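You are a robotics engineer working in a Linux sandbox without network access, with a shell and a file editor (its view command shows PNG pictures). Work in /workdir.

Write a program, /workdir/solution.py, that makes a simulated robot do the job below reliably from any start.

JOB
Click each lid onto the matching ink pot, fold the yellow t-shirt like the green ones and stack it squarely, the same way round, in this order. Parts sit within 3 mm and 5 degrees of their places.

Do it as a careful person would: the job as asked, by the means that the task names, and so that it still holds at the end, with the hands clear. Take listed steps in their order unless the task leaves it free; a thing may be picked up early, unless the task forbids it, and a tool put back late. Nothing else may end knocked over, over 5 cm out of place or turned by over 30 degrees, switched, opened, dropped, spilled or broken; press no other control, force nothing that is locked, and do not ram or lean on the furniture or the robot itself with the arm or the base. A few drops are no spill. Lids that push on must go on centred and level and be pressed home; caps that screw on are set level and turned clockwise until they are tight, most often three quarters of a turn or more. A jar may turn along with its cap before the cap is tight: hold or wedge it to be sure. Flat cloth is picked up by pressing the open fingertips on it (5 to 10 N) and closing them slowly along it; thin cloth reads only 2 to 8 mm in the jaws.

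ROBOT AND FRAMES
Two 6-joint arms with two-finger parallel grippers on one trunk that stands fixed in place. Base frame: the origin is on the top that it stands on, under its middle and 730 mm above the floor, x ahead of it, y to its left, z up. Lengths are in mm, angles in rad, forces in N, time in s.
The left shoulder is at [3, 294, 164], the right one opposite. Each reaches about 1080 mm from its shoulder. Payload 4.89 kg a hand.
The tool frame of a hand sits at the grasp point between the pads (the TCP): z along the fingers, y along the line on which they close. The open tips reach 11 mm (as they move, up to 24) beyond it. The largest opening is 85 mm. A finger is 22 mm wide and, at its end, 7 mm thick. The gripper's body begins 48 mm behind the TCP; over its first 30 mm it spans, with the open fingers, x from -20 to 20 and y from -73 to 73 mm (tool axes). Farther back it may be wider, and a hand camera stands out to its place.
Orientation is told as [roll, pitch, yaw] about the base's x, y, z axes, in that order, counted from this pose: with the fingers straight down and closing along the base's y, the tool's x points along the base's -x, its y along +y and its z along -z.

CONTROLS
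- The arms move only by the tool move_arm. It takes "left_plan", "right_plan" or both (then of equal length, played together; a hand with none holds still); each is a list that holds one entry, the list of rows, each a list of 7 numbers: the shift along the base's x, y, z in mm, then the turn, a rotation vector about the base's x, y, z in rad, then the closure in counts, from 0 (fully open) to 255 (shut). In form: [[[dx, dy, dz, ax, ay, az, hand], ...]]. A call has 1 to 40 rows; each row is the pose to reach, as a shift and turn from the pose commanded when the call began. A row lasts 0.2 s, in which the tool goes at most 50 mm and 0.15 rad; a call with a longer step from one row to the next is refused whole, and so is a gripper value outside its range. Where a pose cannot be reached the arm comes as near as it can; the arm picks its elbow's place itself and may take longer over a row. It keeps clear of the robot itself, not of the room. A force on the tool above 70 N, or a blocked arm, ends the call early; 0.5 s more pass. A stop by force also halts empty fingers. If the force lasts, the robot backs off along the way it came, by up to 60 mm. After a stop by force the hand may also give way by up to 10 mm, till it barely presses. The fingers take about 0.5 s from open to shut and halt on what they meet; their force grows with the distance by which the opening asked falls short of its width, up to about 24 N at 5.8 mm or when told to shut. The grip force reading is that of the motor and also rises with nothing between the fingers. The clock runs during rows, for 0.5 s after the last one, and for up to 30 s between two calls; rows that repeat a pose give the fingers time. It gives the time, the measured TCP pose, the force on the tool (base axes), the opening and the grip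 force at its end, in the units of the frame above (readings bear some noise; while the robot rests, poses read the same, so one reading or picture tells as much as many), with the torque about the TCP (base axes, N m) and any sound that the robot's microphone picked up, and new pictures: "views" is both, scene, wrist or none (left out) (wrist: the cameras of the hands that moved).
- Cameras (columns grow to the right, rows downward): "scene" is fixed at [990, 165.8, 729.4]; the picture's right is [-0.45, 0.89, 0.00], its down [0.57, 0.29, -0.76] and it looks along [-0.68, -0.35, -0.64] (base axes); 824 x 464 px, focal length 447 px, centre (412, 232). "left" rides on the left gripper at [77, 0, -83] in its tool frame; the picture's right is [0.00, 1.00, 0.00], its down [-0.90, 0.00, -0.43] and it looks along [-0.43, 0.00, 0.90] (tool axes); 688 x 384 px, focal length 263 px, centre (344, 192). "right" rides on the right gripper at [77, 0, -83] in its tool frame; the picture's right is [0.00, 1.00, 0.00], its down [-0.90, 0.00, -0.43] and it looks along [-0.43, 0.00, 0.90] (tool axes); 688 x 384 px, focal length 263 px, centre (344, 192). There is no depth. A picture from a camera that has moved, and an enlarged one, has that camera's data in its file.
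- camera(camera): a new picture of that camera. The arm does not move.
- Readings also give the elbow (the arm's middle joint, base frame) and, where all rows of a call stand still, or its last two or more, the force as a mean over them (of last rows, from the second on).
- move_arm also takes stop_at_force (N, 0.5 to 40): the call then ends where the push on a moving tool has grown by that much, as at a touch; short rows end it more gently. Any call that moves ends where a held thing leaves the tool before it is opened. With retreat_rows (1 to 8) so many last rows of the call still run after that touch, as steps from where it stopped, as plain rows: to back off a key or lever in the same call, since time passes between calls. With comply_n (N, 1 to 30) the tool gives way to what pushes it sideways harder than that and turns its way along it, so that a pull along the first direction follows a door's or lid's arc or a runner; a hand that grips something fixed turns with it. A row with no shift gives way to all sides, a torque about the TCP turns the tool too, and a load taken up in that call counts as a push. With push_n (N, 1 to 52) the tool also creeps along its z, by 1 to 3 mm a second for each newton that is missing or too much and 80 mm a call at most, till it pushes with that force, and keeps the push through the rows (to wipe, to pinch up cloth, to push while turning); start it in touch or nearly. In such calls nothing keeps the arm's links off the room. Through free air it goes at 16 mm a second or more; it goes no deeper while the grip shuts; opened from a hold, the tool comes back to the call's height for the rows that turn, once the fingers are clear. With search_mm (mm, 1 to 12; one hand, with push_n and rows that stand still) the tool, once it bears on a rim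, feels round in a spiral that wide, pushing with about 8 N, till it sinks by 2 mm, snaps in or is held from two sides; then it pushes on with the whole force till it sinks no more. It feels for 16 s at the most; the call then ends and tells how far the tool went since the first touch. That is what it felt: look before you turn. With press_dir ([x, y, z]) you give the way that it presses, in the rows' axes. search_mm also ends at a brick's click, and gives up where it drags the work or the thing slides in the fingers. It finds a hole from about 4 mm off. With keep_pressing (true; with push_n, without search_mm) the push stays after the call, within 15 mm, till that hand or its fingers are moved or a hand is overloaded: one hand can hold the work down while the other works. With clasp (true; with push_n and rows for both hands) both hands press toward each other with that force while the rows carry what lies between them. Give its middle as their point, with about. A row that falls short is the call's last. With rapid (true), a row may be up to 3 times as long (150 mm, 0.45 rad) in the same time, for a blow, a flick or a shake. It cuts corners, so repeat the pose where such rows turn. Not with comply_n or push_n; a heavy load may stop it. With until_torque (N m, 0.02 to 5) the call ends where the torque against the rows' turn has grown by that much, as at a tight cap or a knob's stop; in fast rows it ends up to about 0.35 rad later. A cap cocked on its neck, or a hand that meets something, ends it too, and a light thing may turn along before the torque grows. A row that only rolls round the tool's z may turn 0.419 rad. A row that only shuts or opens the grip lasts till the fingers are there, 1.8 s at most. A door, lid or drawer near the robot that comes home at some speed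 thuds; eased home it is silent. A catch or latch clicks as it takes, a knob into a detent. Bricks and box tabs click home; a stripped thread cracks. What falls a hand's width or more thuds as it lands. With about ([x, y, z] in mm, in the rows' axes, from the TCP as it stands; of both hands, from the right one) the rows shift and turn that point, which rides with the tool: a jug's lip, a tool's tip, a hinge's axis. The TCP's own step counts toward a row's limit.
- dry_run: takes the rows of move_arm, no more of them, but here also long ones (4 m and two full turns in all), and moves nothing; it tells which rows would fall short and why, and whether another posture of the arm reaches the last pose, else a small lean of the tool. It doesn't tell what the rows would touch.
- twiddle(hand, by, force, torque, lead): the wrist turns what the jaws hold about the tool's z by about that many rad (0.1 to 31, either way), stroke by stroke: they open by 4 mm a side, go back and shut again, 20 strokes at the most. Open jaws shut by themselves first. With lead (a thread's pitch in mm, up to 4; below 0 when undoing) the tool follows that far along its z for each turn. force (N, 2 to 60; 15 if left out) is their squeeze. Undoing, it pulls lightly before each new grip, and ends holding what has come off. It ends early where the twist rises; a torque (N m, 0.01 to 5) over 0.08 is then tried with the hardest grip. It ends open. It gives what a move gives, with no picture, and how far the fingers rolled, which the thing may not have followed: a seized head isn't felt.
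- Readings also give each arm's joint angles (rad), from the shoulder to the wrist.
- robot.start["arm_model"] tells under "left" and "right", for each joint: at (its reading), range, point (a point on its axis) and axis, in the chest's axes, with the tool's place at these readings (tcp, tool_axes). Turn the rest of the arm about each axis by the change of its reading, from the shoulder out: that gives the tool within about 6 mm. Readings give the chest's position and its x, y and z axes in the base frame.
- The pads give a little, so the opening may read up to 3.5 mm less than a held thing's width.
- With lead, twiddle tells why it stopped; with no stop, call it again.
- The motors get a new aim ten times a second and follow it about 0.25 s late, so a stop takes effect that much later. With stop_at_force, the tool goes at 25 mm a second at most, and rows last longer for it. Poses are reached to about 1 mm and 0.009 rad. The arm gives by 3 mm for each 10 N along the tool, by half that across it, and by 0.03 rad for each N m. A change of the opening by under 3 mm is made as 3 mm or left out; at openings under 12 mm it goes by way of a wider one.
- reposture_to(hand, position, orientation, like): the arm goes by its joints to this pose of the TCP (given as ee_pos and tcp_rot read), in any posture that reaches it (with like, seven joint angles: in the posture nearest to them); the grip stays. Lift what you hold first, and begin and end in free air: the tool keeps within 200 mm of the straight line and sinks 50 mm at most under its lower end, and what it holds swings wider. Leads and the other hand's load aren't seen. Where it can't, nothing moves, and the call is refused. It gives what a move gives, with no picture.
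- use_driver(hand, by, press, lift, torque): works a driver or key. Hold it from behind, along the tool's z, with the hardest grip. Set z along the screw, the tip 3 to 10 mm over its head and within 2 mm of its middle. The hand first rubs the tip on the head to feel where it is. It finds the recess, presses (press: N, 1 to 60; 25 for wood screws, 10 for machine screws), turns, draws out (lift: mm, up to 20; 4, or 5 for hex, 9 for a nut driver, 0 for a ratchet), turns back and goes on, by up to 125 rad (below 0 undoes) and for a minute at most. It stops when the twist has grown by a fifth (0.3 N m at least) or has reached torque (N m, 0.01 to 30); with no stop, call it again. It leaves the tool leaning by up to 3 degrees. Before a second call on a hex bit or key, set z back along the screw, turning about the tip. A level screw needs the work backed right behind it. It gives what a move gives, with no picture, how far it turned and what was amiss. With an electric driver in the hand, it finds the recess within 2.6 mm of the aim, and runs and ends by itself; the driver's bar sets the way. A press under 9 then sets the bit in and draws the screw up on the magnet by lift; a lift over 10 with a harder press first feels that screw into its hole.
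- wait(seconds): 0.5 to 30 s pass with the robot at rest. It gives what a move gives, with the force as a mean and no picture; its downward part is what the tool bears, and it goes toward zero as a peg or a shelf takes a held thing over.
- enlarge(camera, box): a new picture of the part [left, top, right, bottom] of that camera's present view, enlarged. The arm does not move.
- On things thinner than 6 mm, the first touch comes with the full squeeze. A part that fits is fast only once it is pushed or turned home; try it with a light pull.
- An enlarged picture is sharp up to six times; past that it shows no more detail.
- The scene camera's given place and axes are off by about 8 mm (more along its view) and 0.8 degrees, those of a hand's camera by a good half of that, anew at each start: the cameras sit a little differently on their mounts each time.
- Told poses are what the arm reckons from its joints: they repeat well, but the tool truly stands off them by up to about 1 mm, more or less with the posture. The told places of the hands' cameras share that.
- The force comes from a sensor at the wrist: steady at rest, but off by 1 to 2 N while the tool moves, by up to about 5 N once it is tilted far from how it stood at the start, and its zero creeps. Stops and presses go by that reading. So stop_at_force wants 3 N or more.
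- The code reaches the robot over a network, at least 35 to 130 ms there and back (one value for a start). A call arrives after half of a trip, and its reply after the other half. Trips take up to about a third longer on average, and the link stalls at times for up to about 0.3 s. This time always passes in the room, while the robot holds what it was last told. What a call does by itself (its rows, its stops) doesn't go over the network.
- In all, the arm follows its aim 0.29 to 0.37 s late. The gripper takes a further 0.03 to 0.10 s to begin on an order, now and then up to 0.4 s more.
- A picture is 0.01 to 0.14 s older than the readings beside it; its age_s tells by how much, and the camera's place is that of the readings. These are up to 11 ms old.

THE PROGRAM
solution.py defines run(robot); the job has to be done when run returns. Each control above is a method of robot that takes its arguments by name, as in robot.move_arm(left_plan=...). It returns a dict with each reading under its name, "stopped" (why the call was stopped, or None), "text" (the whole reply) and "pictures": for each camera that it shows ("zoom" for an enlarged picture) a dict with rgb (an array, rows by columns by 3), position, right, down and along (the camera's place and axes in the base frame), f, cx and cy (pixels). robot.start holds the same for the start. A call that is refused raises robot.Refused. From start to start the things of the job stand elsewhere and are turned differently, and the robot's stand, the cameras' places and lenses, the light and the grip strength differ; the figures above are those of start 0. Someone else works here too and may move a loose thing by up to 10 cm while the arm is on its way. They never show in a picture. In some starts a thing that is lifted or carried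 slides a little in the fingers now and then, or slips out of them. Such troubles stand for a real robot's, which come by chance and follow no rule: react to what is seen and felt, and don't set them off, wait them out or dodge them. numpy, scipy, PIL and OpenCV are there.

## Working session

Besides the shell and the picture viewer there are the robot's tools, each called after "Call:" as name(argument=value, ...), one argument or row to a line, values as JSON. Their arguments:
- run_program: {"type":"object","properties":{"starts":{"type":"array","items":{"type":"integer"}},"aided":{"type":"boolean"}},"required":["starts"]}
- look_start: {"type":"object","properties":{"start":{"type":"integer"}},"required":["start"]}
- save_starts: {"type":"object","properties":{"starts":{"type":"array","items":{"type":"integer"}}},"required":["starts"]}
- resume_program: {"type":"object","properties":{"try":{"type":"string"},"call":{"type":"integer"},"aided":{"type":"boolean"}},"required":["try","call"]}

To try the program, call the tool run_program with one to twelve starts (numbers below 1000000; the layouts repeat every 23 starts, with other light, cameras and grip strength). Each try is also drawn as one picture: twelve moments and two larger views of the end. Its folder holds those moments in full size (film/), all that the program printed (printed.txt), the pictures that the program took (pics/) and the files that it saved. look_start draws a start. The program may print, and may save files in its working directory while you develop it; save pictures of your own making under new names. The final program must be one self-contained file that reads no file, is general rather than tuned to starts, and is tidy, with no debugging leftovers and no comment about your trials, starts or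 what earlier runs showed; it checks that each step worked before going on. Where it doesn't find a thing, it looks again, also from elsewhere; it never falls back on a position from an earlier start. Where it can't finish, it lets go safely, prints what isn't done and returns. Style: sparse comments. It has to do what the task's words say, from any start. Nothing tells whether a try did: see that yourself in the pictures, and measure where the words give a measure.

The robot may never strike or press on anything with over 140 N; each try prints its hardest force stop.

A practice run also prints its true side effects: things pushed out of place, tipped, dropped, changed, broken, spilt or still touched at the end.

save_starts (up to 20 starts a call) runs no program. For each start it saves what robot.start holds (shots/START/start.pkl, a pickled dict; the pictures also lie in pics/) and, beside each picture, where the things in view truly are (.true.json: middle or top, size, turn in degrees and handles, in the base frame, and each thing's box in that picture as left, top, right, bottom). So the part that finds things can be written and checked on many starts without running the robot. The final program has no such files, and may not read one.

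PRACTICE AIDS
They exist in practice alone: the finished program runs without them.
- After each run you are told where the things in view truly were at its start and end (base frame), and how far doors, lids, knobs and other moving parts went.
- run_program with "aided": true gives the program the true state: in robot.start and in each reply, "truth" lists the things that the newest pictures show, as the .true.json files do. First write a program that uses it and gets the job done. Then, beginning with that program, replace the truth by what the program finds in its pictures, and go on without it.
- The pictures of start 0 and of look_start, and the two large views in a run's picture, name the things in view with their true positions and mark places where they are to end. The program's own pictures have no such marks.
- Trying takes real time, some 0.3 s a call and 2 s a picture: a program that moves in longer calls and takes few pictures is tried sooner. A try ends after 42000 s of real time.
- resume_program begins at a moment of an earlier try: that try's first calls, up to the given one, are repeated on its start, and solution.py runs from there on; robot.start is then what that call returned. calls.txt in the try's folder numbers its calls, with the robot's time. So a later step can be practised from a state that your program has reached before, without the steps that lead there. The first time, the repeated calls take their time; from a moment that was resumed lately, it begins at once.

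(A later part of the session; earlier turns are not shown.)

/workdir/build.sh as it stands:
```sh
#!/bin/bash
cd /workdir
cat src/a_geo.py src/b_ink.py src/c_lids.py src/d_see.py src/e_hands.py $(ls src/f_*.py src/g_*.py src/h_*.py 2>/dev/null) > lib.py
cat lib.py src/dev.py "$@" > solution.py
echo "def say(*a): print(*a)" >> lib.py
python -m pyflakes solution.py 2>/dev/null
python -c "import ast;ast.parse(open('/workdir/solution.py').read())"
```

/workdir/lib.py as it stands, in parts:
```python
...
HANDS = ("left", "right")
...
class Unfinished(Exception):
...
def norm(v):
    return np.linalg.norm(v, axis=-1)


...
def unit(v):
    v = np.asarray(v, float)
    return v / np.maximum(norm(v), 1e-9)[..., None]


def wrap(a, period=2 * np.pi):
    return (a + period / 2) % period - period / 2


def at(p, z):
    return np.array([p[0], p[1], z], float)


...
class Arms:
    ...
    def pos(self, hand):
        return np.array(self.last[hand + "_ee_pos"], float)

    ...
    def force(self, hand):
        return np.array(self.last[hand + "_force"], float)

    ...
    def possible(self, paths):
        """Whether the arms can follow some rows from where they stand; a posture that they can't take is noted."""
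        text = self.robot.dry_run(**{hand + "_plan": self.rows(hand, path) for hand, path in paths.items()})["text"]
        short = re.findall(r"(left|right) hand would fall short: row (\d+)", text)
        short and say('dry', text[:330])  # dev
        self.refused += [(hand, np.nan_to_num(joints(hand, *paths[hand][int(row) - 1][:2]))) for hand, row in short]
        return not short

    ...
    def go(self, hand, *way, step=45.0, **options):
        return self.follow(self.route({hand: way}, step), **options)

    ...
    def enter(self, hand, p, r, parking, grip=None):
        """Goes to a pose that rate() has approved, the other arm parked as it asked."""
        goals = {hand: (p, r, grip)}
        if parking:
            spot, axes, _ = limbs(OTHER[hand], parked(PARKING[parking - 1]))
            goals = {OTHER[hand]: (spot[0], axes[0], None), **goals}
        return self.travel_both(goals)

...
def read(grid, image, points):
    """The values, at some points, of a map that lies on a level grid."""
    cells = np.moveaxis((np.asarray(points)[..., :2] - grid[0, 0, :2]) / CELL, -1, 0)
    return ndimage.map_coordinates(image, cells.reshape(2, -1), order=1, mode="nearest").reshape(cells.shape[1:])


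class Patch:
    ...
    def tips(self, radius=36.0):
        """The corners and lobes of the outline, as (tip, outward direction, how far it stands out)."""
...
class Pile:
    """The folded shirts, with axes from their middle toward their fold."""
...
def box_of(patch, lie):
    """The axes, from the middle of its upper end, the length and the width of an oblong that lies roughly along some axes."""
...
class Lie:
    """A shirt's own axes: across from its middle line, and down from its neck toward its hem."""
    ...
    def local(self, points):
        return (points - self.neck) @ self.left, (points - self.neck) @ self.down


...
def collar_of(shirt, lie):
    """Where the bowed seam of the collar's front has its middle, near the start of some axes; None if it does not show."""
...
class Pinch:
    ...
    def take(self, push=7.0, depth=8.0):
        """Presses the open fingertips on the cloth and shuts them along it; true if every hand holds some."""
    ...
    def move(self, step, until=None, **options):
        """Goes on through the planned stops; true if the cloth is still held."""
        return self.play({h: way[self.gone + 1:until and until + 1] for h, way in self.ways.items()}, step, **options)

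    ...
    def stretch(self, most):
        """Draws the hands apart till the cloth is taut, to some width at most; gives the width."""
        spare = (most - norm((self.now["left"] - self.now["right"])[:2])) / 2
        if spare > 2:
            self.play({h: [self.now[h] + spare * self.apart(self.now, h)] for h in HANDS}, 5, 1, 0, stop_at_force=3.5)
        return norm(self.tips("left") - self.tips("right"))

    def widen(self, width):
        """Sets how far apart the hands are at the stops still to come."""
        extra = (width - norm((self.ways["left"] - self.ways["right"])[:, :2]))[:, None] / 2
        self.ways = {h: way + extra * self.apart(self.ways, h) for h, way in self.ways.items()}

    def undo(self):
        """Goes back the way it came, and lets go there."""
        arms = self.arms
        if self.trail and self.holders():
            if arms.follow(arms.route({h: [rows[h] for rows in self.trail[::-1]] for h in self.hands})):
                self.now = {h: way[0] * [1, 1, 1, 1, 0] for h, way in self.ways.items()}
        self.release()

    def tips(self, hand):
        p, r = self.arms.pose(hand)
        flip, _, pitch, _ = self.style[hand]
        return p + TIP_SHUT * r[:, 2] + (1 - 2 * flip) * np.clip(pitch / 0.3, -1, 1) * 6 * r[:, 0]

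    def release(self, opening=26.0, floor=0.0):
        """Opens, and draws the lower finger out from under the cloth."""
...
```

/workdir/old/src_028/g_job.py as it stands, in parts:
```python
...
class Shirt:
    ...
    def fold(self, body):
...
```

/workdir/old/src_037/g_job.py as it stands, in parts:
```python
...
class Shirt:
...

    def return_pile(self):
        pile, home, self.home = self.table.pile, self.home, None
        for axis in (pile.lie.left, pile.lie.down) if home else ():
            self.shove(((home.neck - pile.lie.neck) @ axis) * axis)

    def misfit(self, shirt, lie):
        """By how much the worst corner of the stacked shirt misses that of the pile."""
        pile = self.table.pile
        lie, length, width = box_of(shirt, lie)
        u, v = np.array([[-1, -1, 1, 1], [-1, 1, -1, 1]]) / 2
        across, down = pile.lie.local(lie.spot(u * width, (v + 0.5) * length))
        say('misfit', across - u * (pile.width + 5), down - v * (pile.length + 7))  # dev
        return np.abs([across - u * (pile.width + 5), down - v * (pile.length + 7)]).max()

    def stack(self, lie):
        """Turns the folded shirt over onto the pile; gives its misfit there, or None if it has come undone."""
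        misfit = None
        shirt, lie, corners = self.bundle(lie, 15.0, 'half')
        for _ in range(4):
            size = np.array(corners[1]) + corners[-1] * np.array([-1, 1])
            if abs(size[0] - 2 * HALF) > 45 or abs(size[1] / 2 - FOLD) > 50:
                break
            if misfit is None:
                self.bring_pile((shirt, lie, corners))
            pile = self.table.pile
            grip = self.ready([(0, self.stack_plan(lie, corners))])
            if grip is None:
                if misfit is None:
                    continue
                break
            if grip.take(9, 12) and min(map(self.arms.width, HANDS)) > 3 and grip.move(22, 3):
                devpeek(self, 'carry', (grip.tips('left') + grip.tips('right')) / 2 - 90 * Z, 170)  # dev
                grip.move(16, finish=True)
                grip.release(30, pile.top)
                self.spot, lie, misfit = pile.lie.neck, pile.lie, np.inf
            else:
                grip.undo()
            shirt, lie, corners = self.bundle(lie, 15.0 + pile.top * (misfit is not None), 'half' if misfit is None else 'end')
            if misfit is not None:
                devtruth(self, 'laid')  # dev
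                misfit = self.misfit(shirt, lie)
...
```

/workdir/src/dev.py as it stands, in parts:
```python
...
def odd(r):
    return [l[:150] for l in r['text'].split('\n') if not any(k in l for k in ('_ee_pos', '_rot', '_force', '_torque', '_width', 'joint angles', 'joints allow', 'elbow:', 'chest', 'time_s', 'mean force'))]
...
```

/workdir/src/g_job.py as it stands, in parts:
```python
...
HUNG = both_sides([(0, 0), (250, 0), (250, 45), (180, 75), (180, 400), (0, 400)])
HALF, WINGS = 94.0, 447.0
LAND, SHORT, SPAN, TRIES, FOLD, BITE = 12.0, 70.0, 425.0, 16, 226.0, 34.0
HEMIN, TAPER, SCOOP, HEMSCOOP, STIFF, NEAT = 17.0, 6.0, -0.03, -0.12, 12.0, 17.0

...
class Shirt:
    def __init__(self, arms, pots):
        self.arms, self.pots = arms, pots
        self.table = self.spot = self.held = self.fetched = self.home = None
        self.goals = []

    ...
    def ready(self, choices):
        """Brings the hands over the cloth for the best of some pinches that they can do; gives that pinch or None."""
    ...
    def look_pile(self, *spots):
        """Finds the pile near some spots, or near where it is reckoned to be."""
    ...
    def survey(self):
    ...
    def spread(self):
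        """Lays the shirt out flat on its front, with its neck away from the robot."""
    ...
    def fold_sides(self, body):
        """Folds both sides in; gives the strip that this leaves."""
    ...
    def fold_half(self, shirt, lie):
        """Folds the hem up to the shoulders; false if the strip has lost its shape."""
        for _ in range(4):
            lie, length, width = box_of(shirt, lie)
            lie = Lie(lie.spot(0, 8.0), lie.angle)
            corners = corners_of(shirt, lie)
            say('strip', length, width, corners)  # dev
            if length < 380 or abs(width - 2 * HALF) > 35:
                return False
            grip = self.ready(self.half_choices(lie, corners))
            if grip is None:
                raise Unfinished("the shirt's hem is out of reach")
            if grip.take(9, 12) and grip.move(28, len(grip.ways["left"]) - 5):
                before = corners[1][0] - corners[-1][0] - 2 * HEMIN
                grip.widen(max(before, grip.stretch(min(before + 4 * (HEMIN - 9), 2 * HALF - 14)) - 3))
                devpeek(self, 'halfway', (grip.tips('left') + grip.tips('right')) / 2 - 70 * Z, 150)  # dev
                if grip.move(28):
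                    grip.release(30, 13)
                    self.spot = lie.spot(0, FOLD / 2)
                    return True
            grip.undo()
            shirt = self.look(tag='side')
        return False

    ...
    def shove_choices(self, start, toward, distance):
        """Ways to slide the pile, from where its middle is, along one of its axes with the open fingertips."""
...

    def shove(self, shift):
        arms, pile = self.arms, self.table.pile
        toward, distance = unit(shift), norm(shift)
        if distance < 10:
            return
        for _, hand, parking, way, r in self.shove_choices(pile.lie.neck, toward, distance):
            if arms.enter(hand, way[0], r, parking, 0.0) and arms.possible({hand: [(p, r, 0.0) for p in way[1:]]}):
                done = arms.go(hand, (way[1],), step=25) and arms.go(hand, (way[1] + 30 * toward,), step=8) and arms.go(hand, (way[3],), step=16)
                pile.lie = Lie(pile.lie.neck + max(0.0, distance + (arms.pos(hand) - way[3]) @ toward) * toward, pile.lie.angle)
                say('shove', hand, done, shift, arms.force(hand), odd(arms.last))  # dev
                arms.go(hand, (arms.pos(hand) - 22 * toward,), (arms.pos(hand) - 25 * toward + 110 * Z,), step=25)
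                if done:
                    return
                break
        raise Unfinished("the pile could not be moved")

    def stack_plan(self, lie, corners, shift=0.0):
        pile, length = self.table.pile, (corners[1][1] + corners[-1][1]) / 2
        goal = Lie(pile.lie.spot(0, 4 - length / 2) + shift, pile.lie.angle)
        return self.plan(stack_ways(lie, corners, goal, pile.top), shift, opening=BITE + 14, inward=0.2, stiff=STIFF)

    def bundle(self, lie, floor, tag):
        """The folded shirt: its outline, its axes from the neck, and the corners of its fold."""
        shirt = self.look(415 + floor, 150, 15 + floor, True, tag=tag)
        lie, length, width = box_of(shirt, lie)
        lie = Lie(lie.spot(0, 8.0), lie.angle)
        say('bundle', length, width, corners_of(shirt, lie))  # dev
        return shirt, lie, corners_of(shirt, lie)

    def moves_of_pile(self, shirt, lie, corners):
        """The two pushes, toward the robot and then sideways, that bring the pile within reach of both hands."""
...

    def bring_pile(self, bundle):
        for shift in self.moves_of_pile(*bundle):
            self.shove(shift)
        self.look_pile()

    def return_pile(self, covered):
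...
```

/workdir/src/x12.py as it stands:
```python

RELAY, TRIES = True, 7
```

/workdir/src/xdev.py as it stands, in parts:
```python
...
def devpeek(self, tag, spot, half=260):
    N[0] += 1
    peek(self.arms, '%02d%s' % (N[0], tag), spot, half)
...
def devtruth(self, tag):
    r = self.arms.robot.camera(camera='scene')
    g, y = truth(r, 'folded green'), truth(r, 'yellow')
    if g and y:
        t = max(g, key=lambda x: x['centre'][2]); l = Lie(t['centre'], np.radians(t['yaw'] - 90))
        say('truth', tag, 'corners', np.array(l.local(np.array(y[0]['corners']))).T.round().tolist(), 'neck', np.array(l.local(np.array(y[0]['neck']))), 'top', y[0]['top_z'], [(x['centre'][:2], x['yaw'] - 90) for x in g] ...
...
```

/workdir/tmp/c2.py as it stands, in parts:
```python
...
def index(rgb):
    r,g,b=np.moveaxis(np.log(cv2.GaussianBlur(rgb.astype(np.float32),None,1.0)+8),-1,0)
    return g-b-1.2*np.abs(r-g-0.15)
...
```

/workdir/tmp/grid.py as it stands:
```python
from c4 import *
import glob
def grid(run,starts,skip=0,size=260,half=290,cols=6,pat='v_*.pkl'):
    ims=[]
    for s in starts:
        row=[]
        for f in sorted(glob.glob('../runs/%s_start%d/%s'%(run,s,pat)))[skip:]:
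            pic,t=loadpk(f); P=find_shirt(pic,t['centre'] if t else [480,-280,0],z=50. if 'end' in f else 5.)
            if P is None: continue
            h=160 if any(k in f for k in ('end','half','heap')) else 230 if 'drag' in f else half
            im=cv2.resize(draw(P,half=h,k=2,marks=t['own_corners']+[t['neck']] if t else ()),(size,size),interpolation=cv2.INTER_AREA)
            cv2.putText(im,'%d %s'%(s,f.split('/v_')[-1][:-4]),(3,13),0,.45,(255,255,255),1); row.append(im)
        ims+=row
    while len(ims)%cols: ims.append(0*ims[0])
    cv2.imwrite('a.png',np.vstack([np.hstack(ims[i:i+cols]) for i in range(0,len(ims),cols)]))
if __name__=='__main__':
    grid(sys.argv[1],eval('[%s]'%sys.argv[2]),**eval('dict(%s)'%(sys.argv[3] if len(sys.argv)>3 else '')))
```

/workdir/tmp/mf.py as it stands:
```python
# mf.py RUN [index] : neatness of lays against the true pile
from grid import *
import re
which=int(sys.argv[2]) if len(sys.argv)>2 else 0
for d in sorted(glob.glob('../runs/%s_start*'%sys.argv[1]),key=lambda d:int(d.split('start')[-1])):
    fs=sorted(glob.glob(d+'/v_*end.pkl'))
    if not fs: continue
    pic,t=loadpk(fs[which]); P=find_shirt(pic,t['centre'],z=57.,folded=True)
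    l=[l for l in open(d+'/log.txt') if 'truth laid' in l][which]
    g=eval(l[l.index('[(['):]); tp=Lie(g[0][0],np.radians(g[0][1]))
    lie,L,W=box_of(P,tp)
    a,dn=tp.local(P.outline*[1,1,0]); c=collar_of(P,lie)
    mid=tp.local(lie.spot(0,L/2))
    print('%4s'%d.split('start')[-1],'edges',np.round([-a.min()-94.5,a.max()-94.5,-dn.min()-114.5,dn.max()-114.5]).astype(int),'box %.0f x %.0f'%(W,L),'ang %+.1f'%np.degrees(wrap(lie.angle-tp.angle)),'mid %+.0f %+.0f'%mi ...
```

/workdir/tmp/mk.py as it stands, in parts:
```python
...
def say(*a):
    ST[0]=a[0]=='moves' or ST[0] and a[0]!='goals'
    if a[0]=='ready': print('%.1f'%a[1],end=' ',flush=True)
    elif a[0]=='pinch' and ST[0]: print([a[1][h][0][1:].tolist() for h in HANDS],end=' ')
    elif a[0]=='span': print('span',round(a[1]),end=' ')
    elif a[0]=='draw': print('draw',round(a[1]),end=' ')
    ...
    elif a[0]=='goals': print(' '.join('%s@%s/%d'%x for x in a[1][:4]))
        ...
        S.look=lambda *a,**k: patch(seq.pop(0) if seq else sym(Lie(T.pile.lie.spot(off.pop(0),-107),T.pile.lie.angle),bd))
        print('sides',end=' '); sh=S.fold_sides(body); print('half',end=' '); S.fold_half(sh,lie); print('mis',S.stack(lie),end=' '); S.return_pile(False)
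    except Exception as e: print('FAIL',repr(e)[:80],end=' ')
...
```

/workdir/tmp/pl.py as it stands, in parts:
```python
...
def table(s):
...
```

```bash
cd /workdir && python - <<'EOF'
p='src/g_job.py'; s=open(p).read()
s=s.replace("HALF, WINGS = 94.0, 447.0","HALF, WINGS = 91.0, 447.0").replace("LAND, SHORT, SPAN, TRIES, FOLD, BITE = 12.0,","LAND, SHORT, SPAN, TRIES, FOLD, BITE = 9.0,")
s=s.replace('''                before = corners[1][0] - corners[-1][0] - 2 * HEMIN
                grip.widen(max(before, grip.stretch(min(before + 4 * (HEMIN - 9), 2 * HALF - 14)) - 3))
''','''                apart = min(width - 28, corners[1][0] - corners[-1][0] - 2)
                grip.widen(min(apart, grip.stretch(apart)))
''')
a=s.index('    def shove(self'); b=s.index('    def stack_plan')
s=s[:a]+'''    def shove(self, shift):
        """Slides the pile; true if the hand went all the way."""
        arms, pile = self.arms, self.table.pile
        toward, distance = unit(shift), norm(shift)
        if distance < 10:
            return True
        for _, hand, parking, way, r in self.shove_choices(pile.lie.neck, toward, distance):
            if arms.enter(hand, way[0], r, parking, 0.0) and arms.possible({hand: [(p, r, 0.0) for p in way[1:]]}):
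                down = arms.go(hand, (way[1],), step=5, stop_at_force=5) or arms.pos(hand)[2] < way[1, 2] + 8
                done = down and arms.go(hand, (way[1] + 30 * toward,), step=8) and arms.go(hand, (way[3],), step=16)
                pile.lie = Lie(pile.lie.neck + max(0.0, distance + (arms.pos(hand) - way[3]) @ toward) * toward, pile.lie.angle)
                say('shove', hand, done, shift, arms.force(hand), odd(arms.last))  # dev
                back = arms.pos(hand) - 24 * down * toward
                arms.go(hand, (back,), (at(back, way[0, 2]),), step=25)
                return done
        return False

'''+s[b:]
a=s.index('    def bring_pile')
s=s[:a]+'''    def return_pile(self):
        for _ in range(5):
            pile = self.table.pile
            shift = self.home - pile.lie.neck
            if norm(shift) < 20:
                return
            for axis in (pile.lie.left, pile.lie.down):
                self.shove((shift @ axis) * axis)
            self.find_stack()
        if norm(self.home - self.table.pile.lie.neck) > 40:
            raise Unfinished("the pile is not back in its place")

    def find_stack(self):
        """Finds the pile again, by the yellow shirt if that lies on it."""
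        pile = self.table.pile
        if self.stacked:
            self.spot = pile.lie.neck
            shirt, lie, _ = self.bundle(pile.lie, 'home')
            pile.lie = Lie(shirt.middle - self.stacked[0], lie.angle - self.stacked[1])
        else:
            self.look_pile()

    def misfit(self, shirt, lie):
        """How far the stacked shirt lies off the pile, and how far it is from neat, both as shares of what will do."""
        pile = self.table.pile
        size = np.array([pile.width + 3, pile.length + 4])
        lie, length, width = box_of(shirt, lie)
        collar = collar_of(shirt, lie)
        outline = np.array(pile.lie.local(shirt.outline))
        edges = np.array([outline.max(1), -outline.min(1)]) - size / 2
        out = np.abs(lie.local(shirt.outline)[0]).max() - width / 2
        place = max(np.abs(edges).max() / 25, abs(wrap(lie.angle - pile.lie.angle)) / 0.19)
        shape = max(*np.abs(size - [width, length]) / 25, out / 15, 2 if collar is None else abs(lie.local(collar)[0]) / 32)
        say('misfit', edges.ravel(), round(np.degrees(wrap(lie.angle - pile.lie.angle))), round(width), round(length), round(out), collar is not None and round(lie.local(collar)[0]))  # dev
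        return place, shape

    def stack(self, lie):
        """Turns the folded shirt over onto the pile, and lays it again if it is askew; true if it lies there neatly."""
        shirt, lie, corners = self.bundle(lie, 'half')
        drift = self.look_pile() - self.home
        self.home = self.home + max(0.0, norm(drift) - 25) * unit(drift)
        place = shape = np.inf
        for attempt in range(4):
            size = np.array(corners[1]) + corners[-1] * np.array([-1, 1])
            if abs(size[0] - 2 * HALF) > 45 or abs(size[1] / 2 - FOLD) > 50:
                break
            if not self.stacked:
                all(map(self.shove, self.moves_of_pile(shirt, lie, corners)))
                self.look_pile()
            pile = self.table.pile
            grip = self.ready([(0, self.stack_plan(lie, corners))])
            if grip is None:
                continue
            if grip.take(9, 12) and min(map(self.arms.width, HANDS)) > 3 and grip.move(22, 3):
                devpeek(self, 'carry', (grip.tips('left') + grip.tips('right')) / 2 - 90 * Z, 170)  # dev
                grip.move(16, finish=True)
                grip.release(30, pile.top)
                self.spot, lie, self.stacked = pile.lie.neck, pile.lie, (0.0, 0.0)
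            else:
                grip.undo()
            shirt, lie, corners = self.bundle(lie, 'end' if self.stacked else 'half')
            if self.stacked:
                devtruth(self, 'laid')  # dev
                self.stacked = shirt.middle - pile.lie.neck, lie.angle - pile.lie.angle
                place, shape = self.misfit(shirt, lie)
                say('note', 'M%.2f/%.2f' % (place, shape))  # dev
                if place < 0.85 + 0.1 * attempt or shape > 1.1:
                    break
        return max(place, shape) < 1.1

    def put_away(self):
        self.survey()
        for _ in range(ROUNDS):
            body, self.stacked = self.spread(), None
            if self.fold_half(self.fold_sides(body), body.lie):
                try:
                    if self.stack(body.lie):
                        return
                finally:
                    self.return_pile()
        raise Unfinished("the shirt does not lie neatly folded on the pile")
'''
s=s.replace('''    def bundle(self, lie, floor, tag):
        """The folded shirt: its outline, its axes from the neck, and the corners of its fold."""
''','''    def bundle(self, lie, tag):
        """The folded shirt: its outline, its axes from the neck, and the corners of its fold."""
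        floor = Pile.top * bool(self.stacked)
''')
s=s.replace("self.fetched = self.home = None","self.fetched = self.home = self.stacked = None")
s=s.replace("STIFF, NEAT = 17.0, 6.0, -0.03, -0.12, 12.0, 17.0","STIFF, ROUNDS = 17.0, 6.0, -0.03, -0.12, 12.0, 3")
open(p,'w').write(s)
open('src/x12.py','w').write("\nTRIES, ROUNDS = 9, 2\n")
EOF
./build.sh src/xdev.py src/x12.py; cd tmp; sed -i 's/S.return_pile(False)/S.stacked=None; S.return_pile()/' mk.py; python mk.py "[5,14,17,19,21,22]" 2>&1 | cut -c1-420
```

```text
== 5 [ 439. -128.] 5.6@[590.  51.]/180 7.9@[591.  33.]/173 8.7@[605.  14.]/166 12.1@[594. -14.]/159
  t21 fetch 0.1 cuffs 6.6 span 447 T [530.  22.] draw 244 7.7 lie [497. -20.] 180.0 0.4 -> [568.  50.] sides 0.7 0.3 inf half 4.8 moves 2.8 [  0.   0. -85.  85.] 1.3 [[0.3, 0.3, 1.0], [0.0, 0.0, 0.5]] 1.1 [[-0.3, -0.3, 1.0], [0.0, 0.0, 0.5]] mis True t37 sim177
== 14 [ 556. -266.] 6.2@[ 749. -214.]/180 7.4@[ 768. -237.]/173 8.1@[ 727. -190.]/187 8.8@[ 717. -228.]/173
  t22 fetch 0.2 cuffs 8.9 span 447 T [ 725. -192.] draw 245 3.1 lie [ 671. -188.] -180.0 sides 1.2 2.4 inf half 2.4 moves 7.3 [-89. -13. -31. 218.] 2.7 [[0.3, 0.6, 0.5], [0.0, 0.0, 1.0]] 2.5 [[-0.3, -0.6, 0.5], [0.0, 0.0, 1.0]] mis True t55 sim206
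== 17 [ 568. -268.] 7.4@[ 731. -228.]/180 7.7@[ 750. -252.]/173 8.2@[ 781. -238.]/180 9.5@[ 710. -194.]/187
  t19 fetch 0.2 cuffs 10.2 span 447 T [ 741. -228.] draw 245 2.0 lie [ 681. -216.] 173.0 sides 1.3 2.7 inf half 2.7 moves 9.0 [-120.    2.    4.  220.] 3.9 [[0.6, 0.85, 0.5], [0.0, 0.0, 1.0]] 3.8 [[-0.6, -0.85, 0.5], [0.0, 0.0, 1.0]] mis True t52 sim216
== 19 [ 473. -264.] 9.2@[ 696. -194.]/180 11.2@[ 685. -218.]/173 12.2@[ 646. -194.]/180 12.9@[ 635. -208.]/173
  t46 fetch 4.0 cuffs 9.3 span 447 T [ 643. -172.] draw 245 7.8 lie [ 586. -164.] -180.0 0.5 -> [ 686. -164.] sides 1.0 1.5 inf half 2.5 moves 4.9 [  0.   0. -21. 239.] 2.7 [[0.6, 0.6, 0.5], [0.0, 0.0, 1.0]] 2.5 [[-0.6, -0.6, 0.5], [0.0, 0.0, 1.0]] mis True t66 sim190
== 21 [ 572. -248.] 7.9@[ 745. -237.]/180 8.5@[ 784. -261.]/173 9.3@[ 769. -264.]/166 9.5@[ 762. -266.]/159
  t13 fetch 0.2 cuffs 10.8 span 447 T [ 742. -215.] draw 245 3.1 lie [ 687. -210.] -180.0 sides 1.2 2.8 inf half 2.9 moves 9.2 [-150.    5.    6.  180.] 3.9 [[0.6, 0.85, 0.5], [0.0, 0.0, 1.0]] 3.8 [[-0.6, -0.85, 0.5], [0.0, 0.0, 1.0]] mis True t40 sim208
== 22 [ 565. -264.] 6.6@[ 769. -227.]/180 7.4@[ 763. -244.]/166 7.9@[ 777. -231.]/173 8.2@[ 719. -226.]/180
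  t19 fetch 0.2 cuffs 9.8 span 447 T [ 736. -205.] draw 245 2.9 lie [ 681. -199.] -180.0 sides 1.3 2.7 inf half 2.3 moves 8.7 [-120.   -0.   -0.  180.] 3.9 [[0.6, 0.85, 0.5], [0.0, 0.0, 1.0]] 3.8 [[-0.6, -0.85, 0.5], [0.0, 0.0, 1.0]] mis True t50 sim207
```

```bash
cd /workdir && cp -r src old/src_044
```

```text
(no output)
```

Call:
run_program(
  starts=[139,140,143,144,148,152,153,155,156,157,159,160],
  aided=true,
)

```text
start 139: the program ran to its end; ended at 573 s after 234 calls; force stops 0; side effects: none; picture: runs/044_start139/film.png
truly, at the start (base frame, mm): ink pot strip middle [530.0, 91.0, 21.0], turned 93.0 degrees; green pot lid middle [462.0, 211.0, 10.0], turned -52.0 degrees; blue pot lid middle [652.0, 180.0, 11.0], turned 93.0 degrees; red pot lid middle [373.0, 165.0, 11.0], turned -83.0 degrees; purple pot lid middle [589.0, 178.0, 11.0], turned 93.0 degrees; black pot lid middle [531.0, 165.0, 11.0], turned 26.0 degrees; yellow t-shirt middle [280.0, -581.0, 33.0], its own corners (two of the hem, then the upper outer ends) [[230.0, -579.0, 1.0], [294.0, -563.0, 1.0], [357.0, -540.0, 1.0], [229.0, -636.0, 1.0]], the middle of its top edge [321.0, -566.0, 40.0], 19% lying open; inking mat middle [528.0, 133.0, 3.0], turned 93.0 degrees
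truly, at the end (base frame, mm): ink pot strip middle [532.0, 93.0, 21.0], turned 92.0 degrees; green pot lid middle [636.0, 97.0, 33.0], turned -126.0 degrees; blue pot lid middle [584.0, 95.0, 33.0], turned 95.0 degrees; red pot lid middle [532.0, 93.0, 33.0], turned -81.0 degrees; purple pot lid middle [480.0, 91.0, 33.0], turned 95.0 degrees; black pot lid middle [428.0, 89.0, 33.0], turned 27.0 degrees; yellow t-shirt middle [564.0, -619.0, 54.0], its own corners (two of the hem, then the upper outer ends) [[450.0, -682.0, 47.0], [494.0, -543.0, 51.0], [539.0, -621.0, 51.0], [519.0, -579.0, 47.0]], the middle of its top edge [453.0, -592.0, 43.0], 29% lying open; folded green t-shirt middle [558.0, -614.0, 31.0], turned 81.0 degrees; folded green t-shirt middle [555.0, -608.0, 10.0], turned 79.0 degrees
Done.

start 140: the program ran to its end; ended at 548 s after 234 calls; force stops 0; side effects: none; picture: runs/044_start140/film.png
truly, at the start (base frame, mm): ink pot strip middle [571.0, 111.0, 21.0], turned 107.0 degrees; green pot lid middle [486.0, 173.0, 11.0], turned 107.0 degrees; blue pot lid middle [697.0, 220.0, 11.0], turned -17.0 degrees; red pot lid middle [426.0, 154.0, 11.0], turned 107.0 degrees; purple pot lid middle [607.0, 210.0, 11.0], turned 107.0 degrees; black pot lid middle [547.0, 191.0, 11.0], turned 107.0 degrees; yellow t-shirt middle [323.0, -590.0, 33.0], its own corners (two of the hem, then the upper outer ends) [[276.0, -573.0, 1.0], [342.0, -577.0, 1.0], [409.0, -574.0, 1.0], [258.0, -628.0, 1.0]], the middle of its top edge [367.0, -587.0, 39.0], 18% lying open; folded green t-shirt middle [611.0, -579.0, 31.0], turned 93.0 degrees; folded green t-shirt middle [612.0, -584.0, 10.0], turned 90.0 degrees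; inking mat middle [559.0, 151.0, 3.0], turned 107.0 degrees
truly, at the end (base frame, mm): ink pot strip middle [574.0, 108.0, 21.0], turned 107.0 degrees; green pot lid middle [674.0, 138.0, 33.0], turned 111.0 degrees; blue pot lid middle [624.0, 123.0, 33.0], turned -15.0 degrees; red pot lid middle [574.0, 108.0, 33.0], turned 109.0 degrees; purple pot lid middle [524.0, 93.0, 33.0], turned 109.0 degrees; black pot lid middle [474.0, 78.0, 33.0], turned 109.0 degrees; yellow t-shirt middle [602.0, -576.0, 54.0], its own corners (two of the hem, then the upper outer ends) [[502.0, -631.0, 50.0], [525.0, -518.0, 49.0], [571.0, -623.0, 61.0], [580.0, -555.0, 50.0]], the middle of its top edge [489.0, -568.0, 43.0], 27% lying open; folded green t-shirt middle [602.0, -578.0, 31.0], turned 91.0 degrees; folded green t-shirt middle [601.0, -579.0, 10.0], turned 89.0 degrees
Done.

start 143: the program ran to its end; ended at 532 s after 244 calls; force stops 0; side effects: none; picture: runs/044_start143/film.png
truly, at the start (base frame, mm): ink pot strip middle [185.0, 65.0, 21.0], turned 101.0 degrees; green pot lid middle [116.0, 165.0, 11.0], turned 132.0 degrees; blue pot lid middle [282.0, 303.0, 11.0], turned -77.0 degrees; red pot lid middle [25.0, 129.0, 9.0], turned 70.0 degrees; purple pot lid middle [204.0, 292.0, 11.0], turned 81.0 degrees; black pot lid middle [162.0, 207.0, 11.0], turned 132.0 degrees; yellow t-shirt middle [544.0, -538.0, 33.0], its own corners (two of the hem, then the upper outer ends) [[512.0, -577.0, 1.0], [538.0, -517.0, 1.0], [558.0, -452.0, 1.0], [557.0, -612.0, 1.0]], the middle of its top edge [556.0, -496.0, 40.0], 18% lying open; folded green t-shirt middle [735.0, -296.0, 31.0], turned 135.0 degrees; folded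 green t-shirt middle [738.0, -296.0, 10.0], turned 132.0 degrees; inking mat middle [190.0, 176.0, 3.0], turned 132.0 degrees
truly, at the end (base frame, mm): ink pot strip middle [188.0, 64.0, 21.0], turned 100.0 degrees; green pot lid middle [291.0, 82.0, 29.0], turned 143.0 degrees; blue pot lid middle [239.0, 73.0, 31.0], turned -93.0 degrees; red pot lid middle [188.0, 63.0, 33.0], turned 93.0 degrees; purple pot lid middle [137.0, 54.0, 35.0], turned 138.0 degrees; black pot lid middle [86.0, 45.0, 37.0], turned 127.0 degrees; yellow t-shirt middle [736.0, -282.0, 53.0], its own corners (two of the hem, then the upper outer ends) [[713.0, -387.0, 49.0], [637.0, -302.0, 49.0], [739.0, -320.0, 59.0], [697.0, -279.0, 46.0]], the middle of its top edge [651.0, -364.0, 43.0], 30% lying open; folded green t-shirt middle [733.0, -284.0, 31.0], turned 136.0 degrees; folded green t-shirt middle [735.0, -284.0, 10.0], turned 134.0 degrees
Done.

start 144: the program ran to its end; ended at 611 s after 251 calls; force stops 0; side effects: none; picture: runs/044_start144/film.png
truly, at the start (base frame, mm): ink pot strip middle [613.0, 102.0, 21.0], turned 84.0 degrees; green pot lid middle [559.0, 192.0, 11.0], turned 84.0 degrees; blue pot lid middle [741.0, 210.0, 10.0], turned -19.0 degrees; red pot lid middle [496.0, 199.0, 11.0], turned 84.0 degrees; purple pot lid middle [684.0, 179.0, 11.0], turned 84.0 degrees; black pot lid middle [621.0, 186.0, 11.0], turned 84.0 degrees; yellow t-shirt middle [360.0, -648.0, 33.0], its own corners (two of the hem, then the upper outer ends) [[311.0, -636.0, 1.0], [377.0, -634.0, 1.0], [443.0, -624.0, 1.0], [298.0, -691.0, 1.0]], the middle of its top edge [403.0, -642.0, 40.0], 18% lying open; inking mat middle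 [617.0, 144.0, 3.0], turned 84.0 degrees; folded green t-shirt middle [663.0, -622.0, 31.0], turned 97.0 degrees; folded green t-shirt middle [663.0, -630.0, 10.0], turned 94.0 degrees
truly, at the end (base frame, mm): ink pot strip middle [618.0, 102.0, 21.0], turned 84.0 degrees; green pot lid middle [721.0, 91.0, 33.0], turned 78.0 degrees; blue pot lid middle [669.0, 96.0, 33.0], turned -102.0 degrees; red pot lid middle [618.0, 102.0, 33.0], turned 78.0 degrees; purple pot lid middle [566.0, 107.0, 33.0], turned 78.0 degrees; black pot lid middle [514.0, 112.0, 33.0], turned 78.0 degrees; yellow t-shirt middle [660.0, -620.0, 56.0], its own corners (two of the hem, then the upper outer ends) [[568.0, -682.0, 52.0], [590.0, -557.0, 43.0], [633.0, -654.0, 52.0], [611.0, -598.0, 64.0]], the middle of its top edge [542.0, -633.0, 42.0], 29% lying open
Done.

start 148: the program ran to its end; ended at 420 s after 193 calls; force stops 0; side effects: none; picture: runs/044_start148/film.png
truly, at the start (base frame, mm): ink pot strip middle [483.0, 113.0, 21.0], turned -86.0 degrees; green pot lid middle [357.0, 194.0, 11.0], turned 92.0 degrees; blue pot lid middle [544.0, 216.0, 11.0], turned -79.0 degrees; red pot lid middle [294.0, 191.0, 11.0], turned 92.0 degrees; purple pot lid middle [420.0, 220.0, 11.0], turned -174.0 degrees; black pot lid middle [300.0, 130.0, 11.0], turned 77.0 degrees; yellow t-shirt middle [153.0, -660.0, 33.0], its own corners (two of the hem, then the upper outer ends) [[104.0, -652.0, 1.0], [168.0, -644.0, 1.0], [234.0, -629.0, 1.0], [95.0, -708.0, 1.0]], the middle of its top edge [195.0, -650.0, 40.0], 18% lying open; inking mat middle [422.0, 154.0, 3.0], turned 92.0 degrees; folded green t-shirt middle [473.0, -608.0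, 31.0], turned 92.0 degrees; folded green t-shirt middle [475.0, -612.0, 10.0], turned 90.0 degrees
truly, at the end (base frame, mm): ink pot strip middle [485.0, 114.0, 21.0], turned -86.0 degrees; green pot lid middle [382.0, 106.0, 33.0], turned 97.0 degrees; blue pot lid middle [433.0, 110.0, 33.0], turned -59.0 degrees; red pot lid middle [485.0, 114.0, 33.0], turned 82.0 degrees; purple pot lid middle [537.0, 118.0, 33.0], turned 175.0 degrees; black pot lid middle [589.0, 122.0, 33.0], turned 36.0 degrees; yellow t-shirt middle [343.0, -191.0, 9.0], its own corners (two of the hem, then the upper outer ends) [[127.0, -283.0, 14.0], [171.0, -144.0, 27.0], [441.0, -203.0, 20.0], [439.0, -154.0, 28.0]], the middle of its top edge [535.0, -206.0, 2.0], 49% lying open
Not done: the shirt's hem is out of reach

start 152: the program ran to its end; ended at 605 s after 259 calls; force stops 0; side effects: none; picture: runs/044_start152/film.png
truly, at the start (base frame, mm): ink pot strip middle [669.0, 67.0, 19.0], turned 75.0 degrees; green pot lid middle [563.0, 225.0, 11.0], turned 81.0 degrees; blue pot lid middle [638.0, 158.0, 11.0], turned 83.0 degrees; red pot lid middle [459.0, 219.0, 9.0], turned 145.0 degrees; purple pot lid middle [687.0, 205.0, 11.0], turned 81.0 degrees; black pot lid middle [625.0, 215.0, 11.0], turned 81.0 degrees; yellow t-shirt middle [358.0, -644.0, 33.0], its own corners (two of the hem, then the upper outer ends) [[312.0, -626.0, 1.0], [377.0, -632.0, 1.0], [444.0, -631.0, 1.0], [292.0, -679.0, 1.0]], the middle of its top edge [402.0, -643.0, 40.0], 18% lying open; inking mat middle [618.0, 173.0, 3.0], turned 81.0 degrees; folded green t-shirt middle [666.0, -616.0, 31.0], turned 98.0 degrees
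truly, at the end (base frame, mm): ink pot strip middle [673.0, 67.0, 15.0], turned 81.0 degrees; green pot lid middle [775.0, 50.0, 27.0], turned 87.0 degrees; blue pot lid middle [724.0, 59.0, 27.0], turned 101.0 degrees; red pot lid middle [673.0, 67.0, 27.0], turned 137.0 degrees; purple pot lid middle [621.0, 76.0, 27.0], turned 85.0 degrees; black pot lid middle [570.0, 85.0, 27.0], turned 85.0 degrees; yellow t-shirt middle [662.0, -616.0, 54.0], its own corners (two of the hem, then the upper outer ends) [[567.0, -696.0, 50.0], [584.0, -569.0, 53.0], [635.0, -639.0, 54.0], [622.0, -573.0, 53.0]], the middle of its top edge [550.0, -630.0, 43.0], 28% lying open; folded green t-shirt middle [656.0, -614.0, 31.0], turned 96.0 degrees; folded green t-shirt middle [652.0, -619.0, 10.0], turned 94.0 degrees
Done.

start 153: the program ran to its end; ended at 595 s after 265 calls; force stops 0; side effects: none; picture: runs/044_start153/film.png
truly, at the start (base frame, mm): ink pot strip middle [112.0, 166.0, 21.0], turned 147.0 degrees; green pot lid middle [27.0, 272.0, 11.0], turned 141.0 degrees; blue pot lid middle [205.0, 402.0, 11.0], turned 142.0 degrees; red pot lid middle [-32.0, 202.0, 9.0], turned 62.0 degrees; purple pot lid middle [212.0, 312.0, 11.0], turned 51.0 degrees; black pot lid middle [96.0, 303.0, 11.0], turned 131.0 degrees; yellow t-shirt middle [479.0, -420.0, 33.0], its own corners (two of the hem, then the upper outer ends) [[442.0, -453.0, 1.0], [477.0, -398.0, 1.0], [507.0, -338.0, 1.0], [480.0, -495.0, 1.0]], the middle of its top edge [498.0, -381.0, 39.0], 18% lying open; folded green t-shirt middle [684.0, -250.0, 31.0], turned 136.0 degrees; folded green t-shirt middle [687.0, -251.0, 10.0], turned 133.0 degrees
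truly, at the end (base frame, mm): ink pot strip middle [113.0, 166.0, 21.0], turned 145.0 degrees; green pot lid middle [174.0, 250.0, 36.0], turned -113.0 degrees; blue pot lid middle [144.0, 207.0, 34.0], turned 178.0 degrees; red pot lid middle [114.0, 165.0, 33.0], turned 72.0 degrees; purple pot lid middle [84.0, 122.0, 31.0], turned 166.0 degrees; black pot lid middle [54.0, 80.0, 30.0], turned -113.0 degrees; yellow t-shirt middle [687.0, -235.0, 53.0], its own corners (two of the hem, then the upper outer ends) [[667.0, -369.0, 55.0], [592.0, -268.0, 51.0], [676.0, -260.0, 50.0], [641.0, -224.0, 50.0]], the middle of its top edge [616.0, -315.0, 43.0], 29% lying open; folded green t-shirt middle [679.0, -240.0, 31.0], turned 137.0 degrees; folded green t-shirt middle [681.0, -241.0, 10.0], turned 135.0 degrees
Done.

start 155: the program ran to its end; ended at 607 s after 250 calls; force stops 0; side effects: none; picture: runs/044_start155/film.png
truly, at the start (base frame, mm): ink pot strip middle [608.0, 71.0, 21.0], turned 74.0 degrees; green pot lid middle [576.0, 208.0, 10.0], turned 67.0 degrees; blue pot lid middle [753.0, 117.0, 11.0], turned 74.0 degrees; red pot lid middle [515.0, 224.0, 10.0], turned 174.0 degrees; purple pot lid middle [692.0, 134.0, 11.0], turned 74.0 degrees; black pot lid middle [641.0, 187.0, 10.0], turned -6.0 degrees; yellow t-shirt middle [347.0, -614.0, 33.0], its own corners (two of the hem, then the upper outer ends) [[298.0, -603.0, 1.0], [363.0, -599.0, 1.0], [430.0, -588.0, 1.0], [287.0, -659.0, 1.0]], the middle of its top edge [389.0, -606.0, 40.0], 18% lying open; inking mat middle [620.0, 112.0, 3.0], turned 74.0 degrees; folded green t-shirt middle [663.0, -640.0, 31.0], turned 89.0 degrees; folded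 green t-shirt middle [664.0, -641.0, 10.0], turned 86.0 degrees
truly, at the end (base frame, mm): ink pot strip middle [612.0, 74.0, 21.0], turned 74.0 degrees; green pot lid middle [712.0, 45.0, 33.0], turned 155.0 degrees; blue pot lid middle [662.0, 59.0, 33.0], turned 72.0 degrees; red pot lid middle [612.0, 74.0, 33.0], turned -95.0 degrees; purple pot lid middle [563.0, 88.0, 33.0], turned 73.0 degrees; black pot lid middle [513.0, 103.0, 33.0], turned 83.0 degrees; yellow t-shirt middle [660.0, -628.0, 55.0], its own corners (two of the hem, then the upper outer ends) [[564.0, -679.0, 58.0], [614.0, -529.0, 35.0], [628.0, -643.0, 51.0], [621.0, -583.0, 49.0]], the middle of its top edge [538.0, -629.0, 40.0], 30% lying open; folded green t-shirt middle [653.0, -631.0, 31.0], turned 89.0 degrees; folded green t-shirt middle [651.0, -630.0, 10.0], turned 87.0 degrees
Done.

start 156: the program ran to its end; ended at 627 s after 247 calls; force stops 0; side effects: none; picture: runs/044_start156/film.png
truly, at the start (base frame, mm): ink pot strip middle [674.0, 120.0, 21.0], turned 71.0 degrees; green pot lid middle [582.0, 232.0, 11.0], turned 86.0 degrees; blue pot lid middle [771.0, 234.0, 11.0], turned -158.0 degrees; red pot lid middle [506.0, 231.0, 11.0], turned 54.0 degrees; purple pot lid middle [708.0, 224.0, 11.0], turned 86.0 degrees; black pot lid middle [645.0, 228.0, 11.0], turned 86.0 degrees; yellow t-shirt middle [342.0, -646.0, 33.0], its own corners (two of the hem, then the upper outer ends) [[299.0, -622.0, 1.0], [362.0, -636.0, 1.0], [429.0, -644.0, 1.0], [272.0, -672.0, 1.0]], the middle of its top edge [385.0, -651.0, 40.0], 18% lying open; inking mat middle [642.0, 186.0, 3.0], turned 86.0 degrees
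truly, at the end (base frame, mm): ink pot strip middle [678.0, 120.0, 21.0], turned 72.0 degrees; green pot lid middle [777.0, 88.0, 33.0], turned 83.0 degrees; blue pot lid middle [728.0, 104.0, 33.0], turned -161.0 degrees; red pot lid middle [678.0, 120.0, 33.0], turned 51.0 degrees; purple pot lid middle [629.0, 137.0, 33.0], turned 83.0 degrees; black pot lid middle [580.0, 153.0, 33.0], turned 84.0 degrees; yellow t-shirt middle [666.0, -626.0, 55.0], its own corners (two of the hem, then the upper outer ends) [[579.0, -692.0, 50.0], [612.0, -553.0, 49.0], [627.0, -643.0, 57.0], [600.0, -611.0, 54.0]], the middle of its top edge [545.0, -628.0, 37.0], 31% lying open; folded green t-shirt middle [662.0, -628.0, 31.0], turned 90.0 degrees; folded green t-shirt middle [659.0, -628.0, 10.0], turned 89.0 degrees
Done.

start 157: the program ran to its end; ended at 615 s after 256 calls; force stops 0; side effects: none; picture: runs/044_start157/film.png
truly, at the start (base frame, mm): ink pot strip middle [393.0, 76.0, 21.0], turned -80.0 degrees; green pot lid middle [488.0, 225.0, 9.0], turned -116.0 degrees; blue pot lid middle [672.0, 122.0, 10.0], turned 66.0 degrees; red pot lid middle [352.0, 210.0, 9.0], turned 179.0 degrees; purple pot lid middle [607.0, 94.0, 11.0], turned 56.0 degrees; black pot lid middle [667.0, 209.0, 9.0], turned -73.0 degrees; yellow t-shirt middle [273.0, -591.0, 33.0], its own corners (two of the hem, then the upper outer ends) [[229.0, -567.0, 1.0], [293.0, -581.0, 1.0], [360.0, -588.0, 1.0], [203.0, -618.0, 1.0]], the middle of its top edge [316.0, -595.0, 39.0], 18% lying open; inking mat middle [510.0, 139.0, 3.0], turned 87.0 degrees; folded green t-shirt middle [559.0, -629.0, 31.0], turned 95.0 degrees; folded green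 t-shirt middle [559.0, -635.0, 10.0], turned 92.0 degrees
truly, at the end (base frame, mm): ink pot strip middle [396.0, 82.0, 21.0], turned -77.0 degrees; green pot lid middle [295.0, 58.0, 33.0], turned -116.0 degrees; blue pot lid middle [345.0, 70.0, 33.0], turned 74.0 degrees; red pot lid middle [396.0, 82.0, 33.0], turned -164.0 degrees; purple pot lid middle [447.0, 93.0, 33.0], turned 54.0 degrees; black pot lid middle [497.0, 105.0, 33.0], turned 57.0 degrees; yellow t-shirt middle [570.0, -624.0, 56.0], its own corners (two of the hem, then the upper outer ends) [[487.0, -683.0, 56.0], [501.0, -545.0, 45.0], [543.0, -650.0, 60.0], [522.0, -588.0, 54.0]], the middle of its top edge [450.0, -649.0, 42.0], 28% lying open; folded green t-shirt middle [561.0, -617.0, 31.0], turned 98.0 degrees; folded green t-shirt middle [560.0, -624.0, 10.0], turned 96.0 degrees
Done.

start 159: the program ran to its end; ended at 606 s after 268 calls; force stops 0; side effects: none; picture: runs/044_start159/film.png
truly, at the start (base frame, mm): ink pot strip middle [577.0, 72.0, 21.0], turned -107.0 degrees; green pot lid middle [454.0, 165.0, 10.0], turned 73.0 degrees; blue pot lid middle [766.0, 206.0, 11.0], turned 75.0 degrees; red pot lid middle [493.0, 220.0, 11.0], turned 93.0 degrees; purple pot lid middle [681.0, 169.0, 11.0], turned -56.0 degrees; black pot lid middle [614.0, 186.0, 11.0], turned 91.0 degrees; yellow t-shirt middle [360.0, -625.0, 33.0], its own corners (two of the hem, then the upper outer ends) [[310.0, -618.0, 1.0], [375.0, -609.0, 1.0], [440.0, -592.0, 1.0], [304.0, -675.0, 1.0]], the middle of its top edge [402.0, -614.0, 40.0], 19% lying open; folded green t-shirt middle [670.0, -615.0, 31.0], turned 88.0 degrees; folded green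 t-shirt middle [672.0, -616.0, 10.0], turned 86.0 degrees; inking mat middle [614.0, 144.0, 3.0], turned 91.0 degrees
truly, at the end (base frame, mm): ink pot strip middle [578.0, 99.0, 21.0], turned -95.0 degrees; green pot lid middle [475.0, 109.0, 33.0], turned 81.0 degrees; blue pot lid middle [526.0, 104.0, 33.0], turned 47.0 degrees; red pot lid middle [578.0, 99.0, 33.0], turned 177.0 degrees; purple pot lid middle [630.0, 95.0, 33.0], turned -47.0 degrees; black pot lid middle [682.0, 90.0, 33.0], turned 99.0 degrees; yellow t-shirt middle [674.0, -609.0, 56.0], its own corners (two of the hem, then the upper outer ends) [[567.0, -636.0, 56.0], [601.0, -541.0, 48.0], [655.0, -636.0, 54.0], [644.0, -561.0, 52.0]], the middle of its top edge [556.0, -621.0, 48.0], 27% lying open; folded green t-shirt middle [661.0, -610.0, 31.0], turned 88.0 degrees; folded green t-shirt middle [660.0, -609.0, 10.0], turned 87.0 degrees
Done.

start 160: the program ran to its end; ended at 612 s after 264 calls; force stops 0; side effects: none; picture: runs/044_start160/film.png
truly, at the start (base frame, mm): ink pot strip middle [675.0, 71.0, 21.0], turned 94.0 degrees; green pot lid middle [470.0, 73.0, 10.0], turned -93.0 degrees; blue pot lid middle [753.0, 210.0, 10.0], turned 44.0 degrees; red pot lid middle [537.0, 198.0, 11.0], turned -166.0 degrees; purple pot lid middle [680.0, 164.0, 11.0], turned -64.0 degrees; black pot lid middle [487.0, 135.0, 11.0], turned 73.0 degrees; yellow t-shirt middle [357.0, -609.0, 33.0], its own corners (two of the hem, then the upper outer ends) [[319.0, -577.0, 1.0], [378.0, -603.0, 1.0], [442.0, -623.0, 1.0], [283.0, -621.0, 1.0]], the middle of its top edge [398.0, -621.0, 40.0], 19% lying open; inking mat middle [623.0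, 132.0, 3.0], turned 89.0 degrees; folded green t-shirt middle [671.0, -604.0, 31.0], turned 95.0 degrees; folded green t-shirt middle [670.0, -610.0, 10.0], turned 92.0 degrees
truly, at the end (base frame, mm): ink pot strip middle [678.0, 71.0, 21.0], turned 94.0 degrees; green pot lid middle [781.0, 78.0, 33.0], turned -121.0 degrees; blue pot lid middle [730.0, 74.0, 33.0], turned -58.0 degrees; red pot lid middle [678.0, 71.0, 33.0], turned -162.0 degrees; purple pot lid middle [626.0, 67.0, 33.0], turned -62.0 degrees; black pot lid middle [574.0, 63.0, 33.0], turned 78.0 degrees; yellow t-shirt middle [596.0, -233.0, 9.0], its own corners (two of the hem, then the upper outer ends) [[472.0, -452.0, 2.0], [357.0, -164.0, 11.0], [610.0, -53.0, 1.0], [761.0, -359.0, 7.0]], the middle of its top edge [590.0, -234.0, 7.0], 68% lying open; inking mat middle [624.0, 132.0, 3.0], turned 89.0 degrees; folded green t-shirt middle [671.0, -604.0, 31.0], turned 95.0 degrees; folded green t-shirt middle [670.0, -610.0, 10.0], turned 92.0 degrees
Not done: the shirt could not be spread out
```

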